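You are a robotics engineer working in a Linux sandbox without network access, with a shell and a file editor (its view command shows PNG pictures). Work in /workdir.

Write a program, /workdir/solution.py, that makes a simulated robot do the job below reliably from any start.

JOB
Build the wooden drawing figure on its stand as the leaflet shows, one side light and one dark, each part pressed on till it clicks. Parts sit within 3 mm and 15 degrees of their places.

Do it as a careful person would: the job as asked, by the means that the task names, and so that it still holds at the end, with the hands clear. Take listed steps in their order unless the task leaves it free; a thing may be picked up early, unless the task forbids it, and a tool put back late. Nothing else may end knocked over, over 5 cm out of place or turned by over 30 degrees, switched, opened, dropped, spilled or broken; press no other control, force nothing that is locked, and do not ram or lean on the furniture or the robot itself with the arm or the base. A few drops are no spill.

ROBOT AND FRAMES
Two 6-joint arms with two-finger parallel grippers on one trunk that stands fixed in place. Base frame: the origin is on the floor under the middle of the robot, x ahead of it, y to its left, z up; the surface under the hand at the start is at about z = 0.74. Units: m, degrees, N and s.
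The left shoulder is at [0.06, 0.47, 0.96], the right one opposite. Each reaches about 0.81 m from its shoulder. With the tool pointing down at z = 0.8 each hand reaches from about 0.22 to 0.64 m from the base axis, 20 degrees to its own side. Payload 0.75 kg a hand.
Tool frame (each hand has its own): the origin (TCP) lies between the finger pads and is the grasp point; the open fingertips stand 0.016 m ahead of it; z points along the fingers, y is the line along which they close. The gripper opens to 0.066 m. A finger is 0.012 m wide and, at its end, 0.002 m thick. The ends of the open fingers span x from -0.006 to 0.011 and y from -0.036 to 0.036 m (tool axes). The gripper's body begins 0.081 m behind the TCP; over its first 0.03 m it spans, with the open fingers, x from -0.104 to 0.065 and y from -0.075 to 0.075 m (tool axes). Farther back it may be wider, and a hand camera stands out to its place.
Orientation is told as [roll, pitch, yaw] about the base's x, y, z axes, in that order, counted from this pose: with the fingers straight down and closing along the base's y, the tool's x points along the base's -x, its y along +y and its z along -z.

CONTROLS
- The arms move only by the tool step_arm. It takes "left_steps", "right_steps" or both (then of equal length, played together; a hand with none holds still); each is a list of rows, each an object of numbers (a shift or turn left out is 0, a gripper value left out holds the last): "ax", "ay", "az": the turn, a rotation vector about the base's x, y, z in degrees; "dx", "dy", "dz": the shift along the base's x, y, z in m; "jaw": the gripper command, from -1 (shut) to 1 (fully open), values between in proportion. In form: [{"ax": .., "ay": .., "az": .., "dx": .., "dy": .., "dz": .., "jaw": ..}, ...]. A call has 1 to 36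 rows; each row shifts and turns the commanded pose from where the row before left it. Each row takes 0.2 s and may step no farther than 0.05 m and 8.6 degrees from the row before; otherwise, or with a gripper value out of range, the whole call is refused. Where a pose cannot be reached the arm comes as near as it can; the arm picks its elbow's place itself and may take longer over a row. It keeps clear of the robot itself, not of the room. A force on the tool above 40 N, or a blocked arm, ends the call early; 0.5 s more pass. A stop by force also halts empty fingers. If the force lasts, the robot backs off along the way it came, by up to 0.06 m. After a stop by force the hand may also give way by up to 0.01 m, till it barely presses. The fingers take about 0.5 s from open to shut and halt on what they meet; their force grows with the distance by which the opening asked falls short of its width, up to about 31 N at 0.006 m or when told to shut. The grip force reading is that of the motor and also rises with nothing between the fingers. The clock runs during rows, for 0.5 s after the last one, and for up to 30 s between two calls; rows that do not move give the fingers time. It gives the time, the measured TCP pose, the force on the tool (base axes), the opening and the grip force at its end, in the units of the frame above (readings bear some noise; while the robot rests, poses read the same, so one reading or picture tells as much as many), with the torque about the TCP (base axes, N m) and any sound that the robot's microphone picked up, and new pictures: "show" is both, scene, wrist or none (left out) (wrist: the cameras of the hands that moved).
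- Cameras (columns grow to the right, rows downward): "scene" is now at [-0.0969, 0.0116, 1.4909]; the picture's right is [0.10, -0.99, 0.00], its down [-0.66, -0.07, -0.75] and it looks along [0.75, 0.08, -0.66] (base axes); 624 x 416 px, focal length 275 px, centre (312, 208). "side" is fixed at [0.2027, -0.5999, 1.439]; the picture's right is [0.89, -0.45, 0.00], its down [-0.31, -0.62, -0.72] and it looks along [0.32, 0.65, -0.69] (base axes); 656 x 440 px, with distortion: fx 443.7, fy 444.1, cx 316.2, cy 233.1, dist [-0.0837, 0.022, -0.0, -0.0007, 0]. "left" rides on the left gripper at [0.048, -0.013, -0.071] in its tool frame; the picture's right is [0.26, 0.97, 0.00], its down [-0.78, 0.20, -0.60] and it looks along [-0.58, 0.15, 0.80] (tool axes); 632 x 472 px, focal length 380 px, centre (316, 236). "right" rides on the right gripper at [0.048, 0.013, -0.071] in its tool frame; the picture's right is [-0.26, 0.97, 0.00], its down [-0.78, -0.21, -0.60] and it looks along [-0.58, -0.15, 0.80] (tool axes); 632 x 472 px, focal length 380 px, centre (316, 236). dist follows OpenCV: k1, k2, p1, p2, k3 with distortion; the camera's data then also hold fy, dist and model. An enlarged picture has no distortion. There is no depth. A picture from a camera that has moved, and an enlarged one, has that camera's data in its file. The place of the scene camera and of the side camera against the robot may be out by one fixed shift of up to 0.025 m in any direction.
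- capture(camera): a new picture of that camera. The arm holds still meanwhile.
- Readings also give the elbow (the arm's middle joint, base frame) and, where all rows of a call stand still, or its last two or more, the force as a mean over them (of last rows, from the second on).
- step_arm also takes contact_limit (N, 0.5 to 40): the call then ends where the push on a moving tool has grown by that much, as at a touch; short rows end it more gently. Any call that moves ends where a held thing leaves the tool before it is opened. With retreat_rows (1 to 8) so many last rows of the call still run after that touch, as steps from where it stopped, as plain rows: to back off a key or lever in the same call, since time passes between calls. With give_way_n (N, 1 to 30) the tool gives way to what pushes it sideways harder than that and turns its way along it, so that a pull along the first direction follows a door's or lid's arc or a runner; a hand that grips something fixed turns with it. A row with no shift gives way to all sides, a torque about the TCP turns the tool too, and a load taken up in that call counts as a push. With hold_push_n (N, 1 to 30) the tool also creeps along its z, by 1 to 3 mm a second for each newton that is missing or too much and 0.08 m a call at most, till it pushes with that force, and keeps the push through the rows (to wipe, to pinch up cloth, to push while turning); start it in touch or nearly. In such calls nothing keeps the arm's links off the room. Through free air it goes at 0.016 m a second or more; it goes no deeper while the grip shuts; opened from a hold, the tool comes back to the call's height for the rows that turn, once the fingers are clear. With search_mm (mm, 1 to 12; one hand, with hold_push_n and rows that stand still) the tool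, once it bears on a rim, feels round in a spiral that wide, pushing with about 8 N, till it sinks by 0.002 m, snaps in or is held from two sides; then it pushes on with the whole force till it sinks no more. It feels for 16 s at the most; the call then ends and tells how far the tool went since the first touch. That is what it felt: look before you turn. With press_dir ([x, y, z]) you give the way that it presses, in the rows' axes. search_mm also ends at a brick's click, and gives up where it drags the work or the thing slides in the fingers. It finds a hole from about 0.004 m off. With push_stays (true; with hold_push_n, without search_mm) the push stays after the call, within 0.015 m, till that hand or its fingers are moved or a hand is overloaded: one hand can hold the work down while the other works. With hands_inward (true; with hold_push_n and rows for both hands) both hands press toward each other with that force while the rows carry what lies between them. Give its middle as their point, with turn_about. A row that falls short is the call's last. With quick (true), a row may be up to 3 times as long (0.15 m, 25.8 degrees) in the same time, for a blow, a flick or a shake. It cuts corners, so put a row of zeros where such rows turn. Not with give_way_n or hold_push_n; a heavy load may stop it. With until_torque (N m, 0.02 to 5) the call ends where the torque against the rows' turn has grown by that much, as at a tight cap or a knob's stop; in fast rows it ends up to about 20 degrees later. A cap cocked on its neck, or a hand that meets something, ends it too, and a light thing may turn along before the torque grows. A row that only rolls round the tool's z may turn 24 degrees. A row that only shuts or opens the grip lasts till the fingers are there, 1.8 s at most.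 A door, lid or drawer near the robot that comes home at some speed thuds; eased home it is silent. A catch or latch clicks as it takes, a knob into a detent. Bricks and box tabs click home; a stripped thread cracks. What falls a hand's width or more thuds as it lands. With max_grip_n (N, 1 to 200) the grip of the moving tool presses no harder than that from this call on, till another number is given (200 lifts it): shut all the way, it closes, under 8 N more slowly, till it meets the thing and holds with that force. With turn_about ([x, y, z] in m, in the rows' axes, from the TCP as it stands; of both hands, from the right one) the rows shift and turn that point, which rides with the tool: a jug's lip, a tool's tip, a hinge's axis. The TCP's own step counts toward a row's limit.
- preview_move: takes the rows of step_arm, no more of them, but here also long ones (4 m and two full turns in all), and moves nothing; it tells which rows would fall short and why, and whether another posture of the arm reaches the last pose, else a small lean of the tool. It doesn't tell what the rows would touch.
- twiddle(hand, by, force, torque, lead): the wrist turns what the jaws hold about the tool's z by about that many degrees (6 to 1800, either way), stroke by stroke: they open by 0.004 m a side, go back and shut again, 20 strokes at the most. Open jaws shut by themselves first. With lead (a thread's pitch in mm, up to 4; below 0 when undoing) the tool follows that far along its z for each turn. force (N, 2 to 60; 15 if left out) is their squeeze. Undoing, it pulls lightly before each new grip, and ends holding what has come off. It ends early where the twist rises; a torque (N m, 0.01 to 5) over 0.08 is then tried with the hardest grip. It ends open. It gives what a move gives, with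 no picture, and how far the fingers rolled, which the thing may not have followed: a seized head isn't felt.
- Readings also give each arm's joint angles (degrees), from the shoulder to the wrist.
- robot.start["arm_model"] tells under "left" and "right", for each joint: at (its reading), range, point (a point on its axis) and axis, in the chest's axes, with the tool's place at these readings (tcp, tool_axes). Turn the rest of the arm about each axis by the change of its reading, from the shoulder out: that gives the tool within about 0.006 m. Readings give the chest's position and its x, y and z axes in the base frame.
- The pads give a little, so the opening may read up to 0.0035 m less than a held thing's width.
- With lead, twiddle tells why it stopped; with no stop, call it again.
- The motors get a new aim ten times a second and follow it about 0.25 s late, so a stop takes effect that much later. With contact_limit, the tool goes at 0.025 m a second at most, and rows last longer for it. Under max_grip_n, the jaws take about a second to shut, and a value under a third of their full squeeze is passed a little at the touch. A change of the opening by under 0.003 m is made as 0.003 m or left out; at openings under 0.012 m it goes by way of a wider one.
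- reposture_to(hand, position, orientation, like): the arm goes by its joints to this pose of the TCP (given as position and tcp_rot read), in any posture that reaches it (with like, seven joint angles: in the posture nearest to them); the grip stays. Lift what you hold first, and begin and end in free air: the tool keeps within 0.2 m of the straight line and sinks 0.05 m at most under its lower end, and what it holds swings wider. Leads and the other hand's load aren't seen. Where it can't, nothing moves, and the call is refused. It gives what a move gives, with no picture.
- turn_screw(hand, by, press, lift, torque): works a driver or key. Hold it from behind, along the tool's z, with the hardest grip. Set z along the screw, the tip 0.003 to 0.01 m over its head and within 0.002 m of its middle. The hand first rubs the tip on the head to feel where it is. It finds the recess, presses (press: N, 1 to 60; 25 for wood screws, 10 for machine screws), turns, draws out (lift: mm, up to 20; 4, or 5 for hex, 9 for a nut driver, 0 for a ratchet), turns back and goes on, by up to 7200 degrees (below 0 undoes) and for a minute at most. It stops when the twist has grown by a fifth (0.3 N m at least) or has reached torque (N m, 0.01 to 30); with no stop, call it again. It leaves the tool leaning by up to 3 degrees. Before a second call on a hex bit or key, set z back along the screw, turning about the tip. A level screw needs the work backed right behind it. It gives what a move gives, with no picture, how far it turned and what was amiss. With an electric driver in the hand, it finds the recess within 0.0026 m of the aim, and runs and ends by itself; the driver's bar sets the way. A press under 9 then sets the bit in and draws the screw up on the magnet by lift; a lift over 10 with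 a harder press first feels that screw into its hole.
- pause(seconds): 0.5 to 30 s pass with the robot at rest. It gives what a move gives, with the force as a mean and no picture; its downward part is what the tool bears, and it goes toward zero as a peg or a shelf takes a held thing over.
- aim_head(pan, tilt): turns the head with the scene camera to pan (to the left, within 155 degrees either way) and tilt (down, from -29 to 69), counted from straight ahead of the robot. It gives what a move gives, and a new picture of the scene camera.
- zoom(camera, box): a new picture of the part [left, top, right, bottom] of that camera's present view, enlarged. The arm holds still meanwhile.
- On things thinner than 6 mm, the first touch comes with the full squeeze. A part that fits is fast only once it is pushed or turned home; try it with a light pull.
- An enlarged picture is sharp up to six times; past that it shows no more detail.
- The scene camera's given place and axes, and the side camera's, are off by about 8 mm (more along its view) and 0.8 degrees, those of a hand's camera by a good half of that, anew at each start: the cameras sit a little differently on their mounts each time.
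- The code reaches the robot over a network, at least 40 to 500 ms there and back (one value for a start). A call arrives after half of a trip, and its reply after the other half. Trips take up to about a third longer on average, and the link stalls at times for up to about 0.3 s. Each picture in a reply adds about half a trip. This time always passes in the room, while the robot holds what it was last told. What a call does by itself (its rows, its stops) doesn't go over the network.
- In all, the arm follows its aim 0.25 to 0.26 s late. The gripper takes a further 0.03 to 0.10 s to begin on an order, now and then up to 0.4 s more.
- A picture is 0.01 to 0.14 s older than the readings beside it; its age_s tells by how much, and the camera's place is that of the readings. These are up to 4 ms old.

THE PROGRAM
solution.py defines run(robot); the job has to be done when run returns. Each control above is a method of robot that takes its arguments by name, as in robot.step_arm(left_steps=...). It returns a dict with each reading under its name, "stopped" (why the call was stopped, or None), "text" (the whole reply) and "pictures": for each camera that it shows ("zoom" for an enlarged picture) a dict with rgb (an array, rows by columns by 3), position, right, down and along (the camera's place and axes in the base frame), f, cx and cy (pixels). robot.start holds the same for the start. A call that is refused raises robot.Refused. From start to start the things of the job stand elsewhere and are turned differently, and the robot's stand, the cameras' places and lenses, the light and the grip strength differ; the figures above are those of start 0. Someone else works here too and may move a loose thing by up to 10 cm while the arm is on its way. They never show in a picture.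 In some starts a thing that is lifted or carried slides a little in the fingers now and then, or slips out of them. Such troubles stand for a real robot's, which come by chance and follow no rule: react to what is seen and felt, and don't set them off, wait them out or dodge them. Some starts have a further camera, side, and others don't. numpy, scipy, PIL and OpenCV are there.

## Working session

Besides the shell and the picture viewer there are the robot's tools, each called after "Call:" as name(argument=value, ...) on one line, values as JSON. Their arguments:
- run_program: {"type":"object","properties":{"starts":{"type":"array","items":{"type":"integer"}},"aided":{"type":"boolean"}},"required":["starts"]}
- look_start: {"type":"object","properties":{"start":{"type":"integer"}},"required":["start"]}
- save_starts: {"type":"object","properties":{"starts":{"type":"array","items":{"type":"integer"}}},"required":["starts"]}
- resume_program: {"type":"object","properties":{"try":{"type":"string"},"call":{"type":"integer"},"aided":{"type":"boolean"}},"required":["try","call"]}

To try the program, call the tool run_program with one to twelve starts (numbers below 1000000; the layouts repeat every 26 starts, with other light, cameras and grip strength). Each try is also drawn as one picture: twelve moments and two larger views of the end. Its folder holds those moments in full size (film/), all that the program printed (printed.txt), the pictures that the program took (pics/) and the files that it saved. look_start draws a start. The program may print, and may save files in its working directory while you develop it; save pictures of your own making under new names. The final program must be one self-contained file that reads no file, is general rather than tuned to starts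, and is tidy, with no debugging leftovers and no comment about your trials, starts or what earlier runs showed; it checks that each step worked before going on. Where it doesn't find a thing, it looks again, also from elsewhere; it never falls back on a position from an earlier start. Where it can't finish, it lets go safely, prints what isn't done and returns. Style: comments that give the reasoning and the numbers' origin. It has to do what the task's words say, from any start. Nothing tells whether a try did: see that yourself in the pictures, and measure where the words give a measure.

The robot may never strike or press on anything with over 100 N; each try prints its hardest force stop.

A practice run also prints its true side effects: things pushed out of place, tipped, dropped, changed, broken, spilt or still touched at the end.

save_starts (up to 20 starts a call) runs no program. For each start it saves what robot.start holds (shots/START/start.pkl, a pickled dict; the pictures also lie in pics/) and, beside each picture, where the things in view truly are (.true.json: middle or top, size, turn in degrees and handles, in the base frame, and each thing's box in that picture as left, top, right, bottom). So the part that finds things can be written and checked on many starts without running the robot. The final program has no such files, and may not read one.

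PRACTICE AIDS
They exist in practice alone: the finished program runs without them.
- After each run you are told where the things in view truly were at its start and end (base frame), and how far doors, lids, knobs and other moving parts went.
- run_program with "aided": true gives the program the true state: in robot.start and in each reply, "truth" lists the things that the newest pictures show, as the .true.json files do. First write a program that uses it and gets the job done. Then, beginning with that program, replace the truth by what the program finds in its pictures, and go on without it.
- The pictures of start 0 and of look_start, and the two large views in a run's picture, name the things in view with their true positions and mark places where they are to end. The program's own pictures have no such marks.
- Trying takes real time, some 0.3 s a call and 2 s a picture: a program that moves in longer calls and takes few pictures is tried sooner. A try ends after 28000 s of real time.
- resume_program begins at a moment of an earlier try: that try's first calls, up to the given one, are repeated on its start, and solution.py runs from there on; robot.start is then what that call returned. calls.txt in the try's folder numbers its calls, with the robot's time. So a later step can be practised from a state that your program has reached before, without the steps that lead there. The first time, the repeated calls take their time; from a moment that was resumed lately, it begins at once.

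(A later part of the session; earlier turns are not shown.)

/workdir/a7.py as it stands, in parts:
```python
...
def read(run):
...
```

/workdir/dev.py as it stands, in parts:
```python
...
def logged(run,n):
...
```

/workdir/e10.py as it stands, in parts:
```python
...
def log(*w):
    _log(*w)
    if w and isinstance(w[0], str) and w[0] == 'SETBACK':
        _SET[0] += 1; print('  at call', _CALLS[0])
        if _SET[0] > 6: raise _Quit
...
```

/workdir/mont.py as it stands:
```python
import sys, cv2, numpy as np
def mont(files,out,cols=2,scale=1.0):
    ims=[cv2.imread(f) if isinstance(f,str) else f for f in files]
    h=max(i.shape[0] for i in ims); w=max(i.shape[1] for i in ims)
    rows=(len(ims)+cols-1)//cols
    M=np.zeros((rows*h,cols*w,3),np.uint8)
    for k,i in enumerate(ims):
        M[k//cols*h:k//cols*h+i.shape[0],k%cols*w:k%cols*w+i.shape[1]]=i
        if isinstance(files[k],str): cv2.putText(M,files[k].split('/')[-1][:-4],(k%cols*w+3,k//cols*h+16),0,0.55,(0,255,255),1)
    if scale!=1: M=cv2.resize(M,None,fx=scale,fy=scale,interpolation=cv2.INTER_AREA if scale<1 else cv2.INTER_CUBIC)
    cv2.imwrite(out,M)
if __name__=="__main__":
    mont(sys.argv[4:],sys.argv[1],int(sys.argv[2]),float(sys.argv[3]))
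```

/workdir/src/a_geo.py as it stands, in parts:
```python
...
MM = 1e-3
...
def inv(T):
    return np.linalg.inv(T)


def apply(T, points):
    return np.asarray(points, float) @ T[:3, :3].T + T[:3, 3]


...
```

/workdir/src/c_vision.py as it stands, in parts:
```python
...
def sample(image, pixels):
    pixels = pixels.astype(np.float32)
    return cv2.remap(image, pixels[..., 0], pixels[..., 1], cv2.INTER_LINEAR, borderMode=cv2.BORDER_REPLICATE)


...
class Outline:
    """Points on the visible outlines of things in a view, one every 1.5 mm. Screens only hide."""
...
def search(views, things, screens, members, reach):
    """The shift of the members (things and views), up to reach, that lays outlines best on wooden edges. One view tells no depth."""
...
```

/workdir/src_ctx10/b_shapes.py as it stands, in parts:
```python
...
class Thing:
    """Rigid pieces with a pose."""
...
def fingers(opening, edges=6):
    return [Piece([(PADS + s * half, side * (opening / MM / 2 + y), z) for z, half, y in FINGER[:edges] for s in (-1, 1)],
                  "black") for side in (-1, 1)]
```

View /workdir/v/a.png

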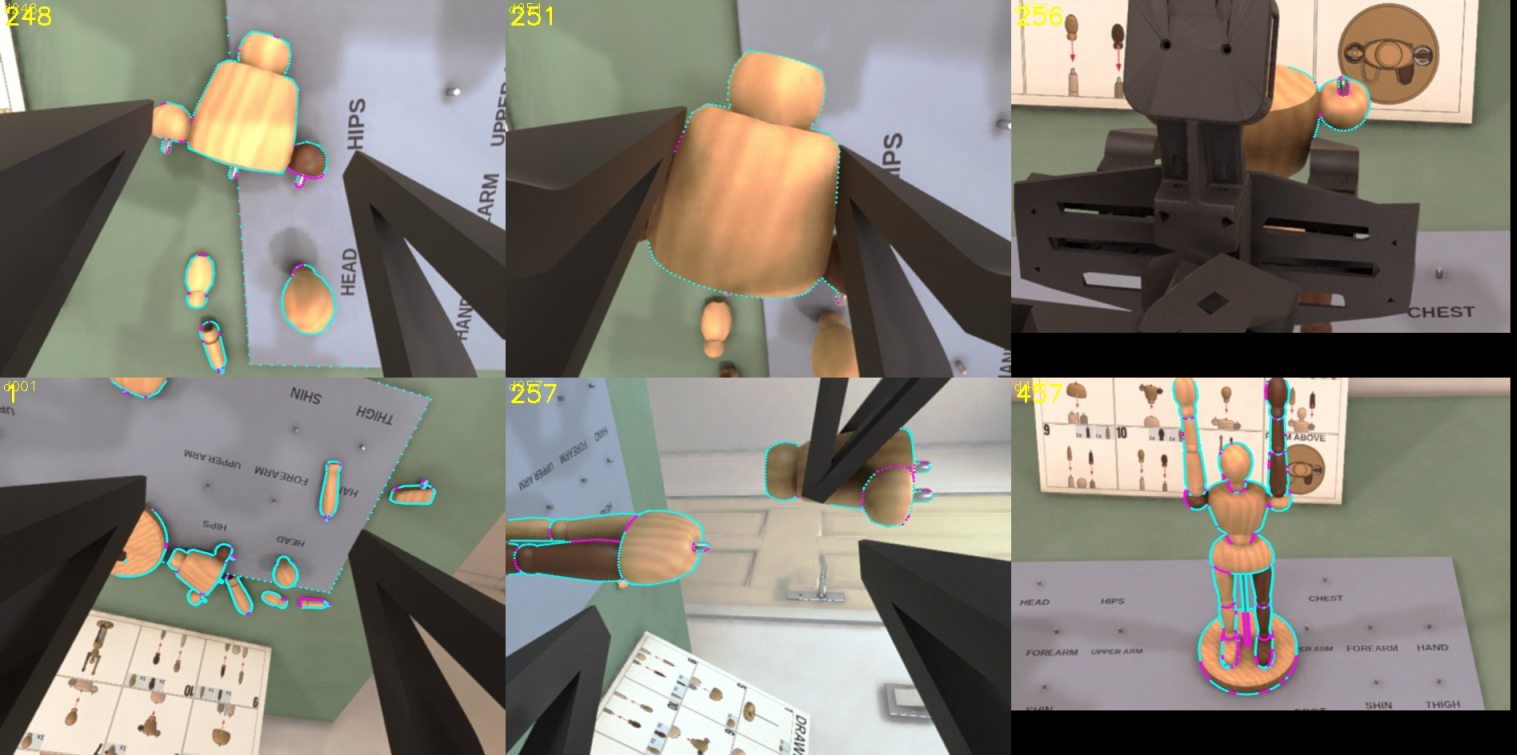

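```bash
cd /workdir && export OMP_NUM_THREADS=1 && cat > t28.py <<'E'
exec(open('dev.py').read())
import re
def tint(view,line,mask):
    px=(line.pixels-line.normals*(2.5*MM*line.scale)[:,None])[mask]
    return np.median(np.log(sample(view.rgb,px[None])[0]+8),0) if mask.sum()>7 else np.full(3,np.nan)
for run in ('037_start8','037_start18','037_start17','037_start37','036_start13','036_start3','036_start54'):
    ns=[int(re.search(r' d(\d+)',l)[1]) for l in open(f'runs/{run}/log.txt') if re.search(r' look .* ch:0\.[6-9]',l)]
    out=[]
    for n in ns[::max(1,len(ns)//9)]:
        v,th,sc=logged(run,n); things=[Thing(a,T) for a,T in th if a!='board']; ch=[t for t in things if t.name=='chest'][0]
        line=Outline(v,[ch],[t for t in things if t is not ch]+[Thing('h',sc[0][1],fingers(.04))]*0)
        x=apply(inv(ch.T),line.places)[:,0]/MM; wood=(line.stuff!='metal')&(sample(v.wood,(line.pixels-line.normals*(2.5*MM*line.scale)[:,None])[None])[0]>.5)
        L,B,D=(tint(v,line,wood&m) for m in (x<-32,abs(x)<28,x>32))
        f=lambda c:'%2.0f/%3.0f'%(100*((c-B)[0]-(c-B)[1]),100*(c-B)[1])
        out.append(f(L)+' '+f(D))
    print(run[4:],' | '.join(out))
E
python3 t28.py
```

```text
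start8 11/-78  2/  5 | 10/-88 -1/  0 | 16/-83  5/  9 |  6/-75 -3/ 10 |  6/-73 -2/-10 |  6/-95 -9/-96 |  4/-117 -7/-102 | 14/-67  3/  2 |  5/-82 -6/ 25 | 15/-90  1/  5
start18 nan/nan nan/nan |  2/-70 -10/-25 | nan/nan  3/  9 | nan/nan  1/ 10 | nan/nan nan/nan | nan/nan  5/ 38 | 10/-46  2/ 14 | 18/-65 nan/nan | 12/-75  5/ -5 | -14/-117 -11/-88 | nan/nan  0/ -2
start17 nan/nan nan/nan | -8/-22 nan/nan |  0/  0 nan/nan | -2/-48  4/-118 | -1/  3 nan/nan | 10/ 34 10/-91 |  4/ 14  4/-134 |  1/  1  9/-84 |  5/-66 -3/-105 | nan/nan 12/-68 | nan/nan 13/-47 |  0/  5 14/-76 | nan/nan  6/-91
start37 nan/nan nan/nan | -2/ -6 nan/nan | -3/ -4 nan/nan | -9/-39 -10/-94 | -6/ 28 nan/nan | -15/ 16  6/-94 |  5/ 10 15/-82 |  1/-14  8/-70 |  1/ -4 nan/nan |  5/  8 nan/nan
start13 nan/nan nan/nan | -5/  6 nan/nan | nan/nan 12/-39 | nan/nan  4/-103 | -4/ 46  6/-53 | -8/ 14 12/-88 |  2/-20 -6/-93 |  5/ -7 18/-100 | -6/ 13  9/-93 | -0/ -3 nan/nan | nan/nan 16/-87
start3 nan/nan -2/  6 |  2/ 10  9/-83 | -0/ -8  8/-85 |  4/-53 nan/nan |  0/ 15 -10/-40 | nan/nan 16/-44 |  2/  2 26/-80 | nan/nan nan/nan | nan/nan nan/nan
start54 nan/nan nan/nan | -9/-100  5/-105 |  4/  1 nan/nan | nan/nan nan/nan | nan/nan  4/-53 | -5/ 51 nan/nan | nan/nan 10/-86 |  5/ 11 -10/ 56 |  4/-33  6/ 21 |  1/  7 17/-76
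```

```bash
cd /workdir && wc -l src/*.py && cat src/a_geo.py src/b_shapes.py
```

```text
   107 src/a_geo.py
   158 src/b_shapes.py
   307 src/c_vision.py
   250 src/d_arm.py
   372 src/e_survey.py
   493 src/f_plan.py
   323 src/g_cell.py
   115 src/h_job.py
   480 src/i_work.py
    56 src/z_debug.py
  2661 total
import collections
import copy
import functools
import itertools

import cv2
import numpy as np
from scipy.sparse.csgraph import dijkstra
from scipy.spatial import ConvexHull, KDTree
from scipy.spatial.transform import Rotation

MM = 1e-3
DEG = np.pi / 180
UP = np.array([0.0, 0.0, 1.0])
ORIGIN = np.zeros(3)
# Chance keeps a second try at something from being just like the first.
RANDOM = np.random.default_rng(0)


def log(*words):
    pass


# ---------------------------------------------------------------------------
# Poses (4 x 4 matrices)
# ---------------------------------------------------------------------------

def unit(v):
    v = np.asarray(v, float)
    return v / (np.linalg.norm(v, axis=-1, keepdims=True) + 1e-12)


def pose(rot=None, at=(0, 0, 0)):
    out = np.eye(4)
    if rot is not None:
        out[:3, :3] = rot
    out[:3, 3] = at
    return out


def shift(x=0.0, y=0.0, z=0.0):
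    return pose(None, (x, y, z))


def turn(vector, about=(0, 0, 0)):
    """The turn by a rotation vector about a point."""
    rot = cv2.Rodrigues(np.array(vector, float))[0]
    return pose(rot, about - rot @ np.asarray(about, float))


def rx(angle):
    return turn((angle, 0, 0))


def ry(angle):
    return turn((0, angle, 0))


def rz(angle):
    return turn((0, 0, angle))


def rotvec(T):
    return Rotation.from_matrix(T[:3, :3]).as_rotvec()


def inv(T):
    return np.linalg.inv(T)


def apply(T, points):
    return np.asarray(points, float) @ T[:3, :3].T + T[:3, 3]


def frame(z, x, at=(0, 0, 0)):
    """The pose with this z axis whose x axis is nearest to x."""
    z = unit(z)
    x = unit(np.asarray(x, float) - z * (z @ x))
    return pose(np.column_stack([x, np.cross(z, x), z]), at)


def swing(a, b):
    """The rotation vector of the shortest turn from direction a to b."""
    axis = np.cross(unit(a), unit(b))
    return unit(axis) * np.arctan2(np.linalg.norm(axis), unit(a) @ unit(b))


def angle(a, b):
    return np.linalg.norm(swing(a, b))


def gap(A, B):
    """Distance and angle between two poses."""
    return np.linalg.norm(A[:3, 3] - B[:3, 3]), np.linalg.norm(rotvec(inv(A) @ B))


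def alike(A, B, degrees):
    """Whether poses A are turned by less than this against B."""
    return np.einsum("...ij,ij", A[..., :3, :3], B[:3, :3]) > 1 + 2 * np.cos(degrees * DEG)


def blend(A, B, share):
    """The pose that share of the straight way from A to B."""
    rot = turn(rotvec(B @ inv(A)) * share)[:3, :3] @ A[:3, :3]
    return pose(rot, A[:3, 3] + share * (B[:3, 3] - A[:3, 3]))


# ---------------------------------------------------------------------------
# Shapes
# ---------------------------------------------------------------------------
# Sizes are in mm, measured from the outlines in close-up pictures. A part's frame has its origin
# at the mouth of its hole and z up along the figure; x runs from the light side to the dark one,
# and the toes point along -y. Turned pieces are given as (height, radius).

PROFILES = {
    "pin": [(0, 2.0), (6.6, 2.0), (8, 1.0)],
    "shin ball": [(0, 5.8), (2, 6.9), (4.5, 7.1), (6.8, 6.75), (9.5, 5.2)],
    "shin": [(9.7, 5.9), (10.6, 6.2), (29, 8.0), (41.4, 8.9), (51.4, 8.3), (56, 6.4)],
    "thigh ball": [(0, 6.6), (2.3, 8), (5.5, 8.4), (8.1, 7.9), (11.2, 6.1)],
    "thigh": [(10.9, 6.3), (11.9, 7.9), (32.2, 10.1), (46, 11.1), (57, 10.5), (62, 8.2)],
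    "upper arm ball": [(0, 6.5), (2.6, 8), (5.5, 8.3), (8, 7.9), (10.7, 6.4)],
    "upper arm": [(11, 6.9), (12, 9.1), (44.5, 7.2), (48, 5.8)],
    "forearm ball": [(0, 5.4), (2, 6.5), (4.2, 6.8), (6.5, 6.4), (8.7, 5.1)],
    "forearm": [(8.8, 5.3), (9.8, 6.5), (33, 5.65), (36, 4.4)],
    "hand ball": [(0, 5.4), (2, 6.5), (4.2, 6.8), (6.5, 6.4), (9.6, 5), (12.8, 3.9)],
    "hand": [(10, 6.5), (16, 9.1), (24, 9.45), (31.9, 7.5), (36, 3.4)],
    "hips": [(0, 29.2), (3.2, 31), (11.9, 31), (24, 27), (32.3, 19.7)],
    "chest ball": [(0, 10), (4, 12.3), (7.8, 13), (12.5, 12.3), (16, 9.7)],
    "chest": [(15, 17.3), (18.2, 21), (41, 26.7), (55, 28.6), (61.6, 26.1), (64, 13)],
    "shoulder": [(42.5, 3.6), (45, 7.7), (47.2, 9.5), (52.8, 11.2), (58, 10.4), (59.5, 8)],
    "head ball": [(0, 5.8), (2.2, 7.1), (4.9, 7.6), (7.4, 7.3), (10, 5.7)],
    "head": [(8.6, 6.1), (15.2, 10.1), (19, 12.3), (28, 14.55), (35.7, 14), (42.6, 10.3), (46, 4)],
    "stand": [(0, 55), (14.7, 55), (18, 51.7)],
    "rod": [(18, 2.5), (160, 2.5), (162, 1.6)],
}
# Depth over width of the pieces that are oval.
OVAL = {"hand": 0.51, "hips": 0.54, "chest": 0.57}
# Corners (half width, y, height) of a foot and of its print on the stand.
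FOOT = [(5.1, 11.8, 0), (7.7, 6.6, 0), (8.4, -17.6, 0), (5.7, -28.4, 0), (0.6, -31.3, 0),
        (5.6, 12, 0.9), (8.4, 6.7, 1), (9.05, -18, 1), (6.2, -29, 1), (0.7, -32, 1),
        (5.6, 12, 14), (8.4, 6.7, 13.9), (9.05, -18, 11.8), (6.2, -29, 9.6), (0.7, -32, 9.1),
        (4.35, 9.7, 16), (6.7, 5.4, 16), (7.1, -17.5, 14.1), (3.75, -29.2, 11.7)]
PRINT = [(6.5, 13, 18.1), (9.5, 6.3, 18.1), (10.3, -18.2, 18.1), (7.3, -30, 18.1), (0.4, -33.5, 18.1)]
LEGS, SHOULDERS, PIN = 19.0, 37.5, 8.0
# The board that the kit lies on: its size, and its parking pins as (across, along) from its middle.
BOARD = (250, 600, 9)
BOARD_PINS = ([(9, s * v) for s in (-1, 1) for v in (110, 185, 255)]
              + [(-70, s * v) for s in (-1, 1) for v in (185, 255)] + [(86, -135), (86, 221)])
TABLE = 0.74
FLOOR = TABLE + BOARD[2] * MM


class Piece:
    """A convex piece: its corners, its faces' planes, and what it looks like."""

    def __init__(self, corners, stuff):
        self.points, self.stuff = np.asarray(corners, float) * MM, stuff
        planes = ConvexHull(self.points, qhull_options="QJ").equations
        self.planes = planes[np.unique(planes.round(3), axis=0, return_index=True)[1]]

    def outside(self, points):
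        """How far points lie outside, at least (below 0: inside)."""
        return (points @ self.planes[:, :3].T + self.planes[:, 3]).max(-1)


def turned(name, stuff, x=0.0, z=0.0):
    height, radius = np.array(PROFILES[name], float).T[..., None]
    around = np.linspace(0, 2 * np.pi, int(np.clip(radius.max() * 4, 12, 56)) // 4 * 4, endpoint=False)
    rings = [x + radius * np.cos(around), radius * OVAL.get(name, 1) * np.sin(around), z + height + 0 * around]
    return Piece(np.stack(rings, -1).reshape(-1, 3), stuff)


def mirrored(corners, stuff, x=0.0):
    return Piece(np.vstack([corners, np.multiply(corners, (-1, 1, 1))]) + (x, 0, 0), stuff)


def box(xs, ys, zs, stuff="black"):
    return Piece(list(itertools.product(xs, ys, zs)), stuff)


def kind_of(name):
    return name.replace("light ", "").replace("dark ", "")


def height_of(name):
    """Where a part's pin begins (mm)."""
    return 16 if "foot" in name else PROFILES[kind_of(name)][-1][0]


def pieces_of(name):
    kind, wood, top = kind_of(name), "dark" if "dark" in name else "light", height_of(name)
    if kind == "stand":
        return [turned("stand", wood), turned("rod", "metal"),
                mirrored(PRINT, "cream", -LEGS), turned("pin", "metal", -LEGS, top),
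                mirrored(PRINT, "dark", LEGS), turned("pin", "metal", LEGS, top)]
    out = [mirrored(FOOT, wood)] if kind == "foot" else [turned(k, wood) for k in (kind, kind + " ball") if k in PROFILES]
    if kind not in ("hand", "head"):
        out.append(turned("pin", "metal", 0, top))
    if kind == "chest":
        for x, stuff in ((-SHOULDERS, "light"), (SHOULDERS, "dark")):
            out += [turned("shoulder", stuff, x), turned("pin", "metal", x, height_of("shoulder"))]
    return out


class Thing:
    """Rigid pieces with a pose."""

    def __init__(self, name, T, pieces=None):
        self.name, self.T = name, T
        self.pieces = pieces or SHAPES[name]
        self.points = np.vstack([piece.points for piece in self.pieces])
        solid = np.vstack([piece.points for piece in self.pieces if piece.stuff != "metal"])
        self.middle = (solid.min(0) + solid.max(0)) / 2
        self.score, self.seen, self.merit = 0.0, 0, 0.0

    @property
    def centre(self):
        return apply(self.T, self.middle)


def both(*kinds):
    return [shade + kind for kind in kinds for shade in ("light ", "dark ")]


# The leaflet's order.
ORDER = ["stand"] + both("foot", "shin", "thigh") + ["hips", "chest", "head"] + both("upper arm", "forearm", "hand")
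SHAPES = {name: pieces_of(name) for name in ORDER}


# What each kind is pressed onto.
BEARERS = {"foot": "stand", "shin": "foot", "thigh": "shin", "hips": "thigh", "chest": "hips", "head": "chest",
           "upper arm": "chest", "forearm": "upper arm", "hand": "forearm"}


def bearers_of(name):
    other = "dark" if "light" in name else "light" if "dark" in name else "neither"
    return [below for below in ORDER if kind_of(below) == BEARERS.get(kind_of(name)) and other not in below]


def seat_of(name):
    """A part's place in the stand's frame."""
    if name == "stand":
        return np.eye(4)
    kind, below = kind_of(name), bearers_of(name)[0]
    x = (SHOULDERS if "arm" in kind or kind == "hand" else LEGS) * (("dark" in name) - ("light" in name))
    return shift(x * MM, 0, seat_of(below)[2, 3] + height_of("shoulder" if kind == "upper arm" else below) * MM)


# A finger's edges, as (z, half width, distance beyond half the opening). Its middle lies at x = 2.4.
FINGER = [(16, 4.6, 0.1), (16, 5.7, 0.9), (-14, 14.5, 2.7), (-14, 11.6, 14.7), (-60, 30, 7), (-60, 28, 36)]
PADS = 2.4
# The rest of a hand, from its outline (x, z) and half width: rail, camera, bracket opposite the camera, wrist.
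HAND_BODY = [Piece([(x, side * half, z) for x, z in outline for side in (-1, 1)], "black") for outline, half in (
    ([(-38, -81), (30, -81), (30, -112), (-38, -112)], 75),
    ([(65, -83), (57, -70), (40, -79), (25, -88), (48, -93)], 24),
    ([(-106, -92), (-117, -116), (-74, -141), (-36, -138), (-36, -110)], 25),
    ([(-36, -112), (36, -112), (36, -235), (-36, -235)], 36))]


@functools.cache
def fingers(opening, edges=6):
    return [Piece([(PADS + s * half, side * (opening / MM / 2 + y), z) for z, half, y in FINGER[:edges] for s in (-1, 1)],
                  "black") for side in (-1, 1)]
```

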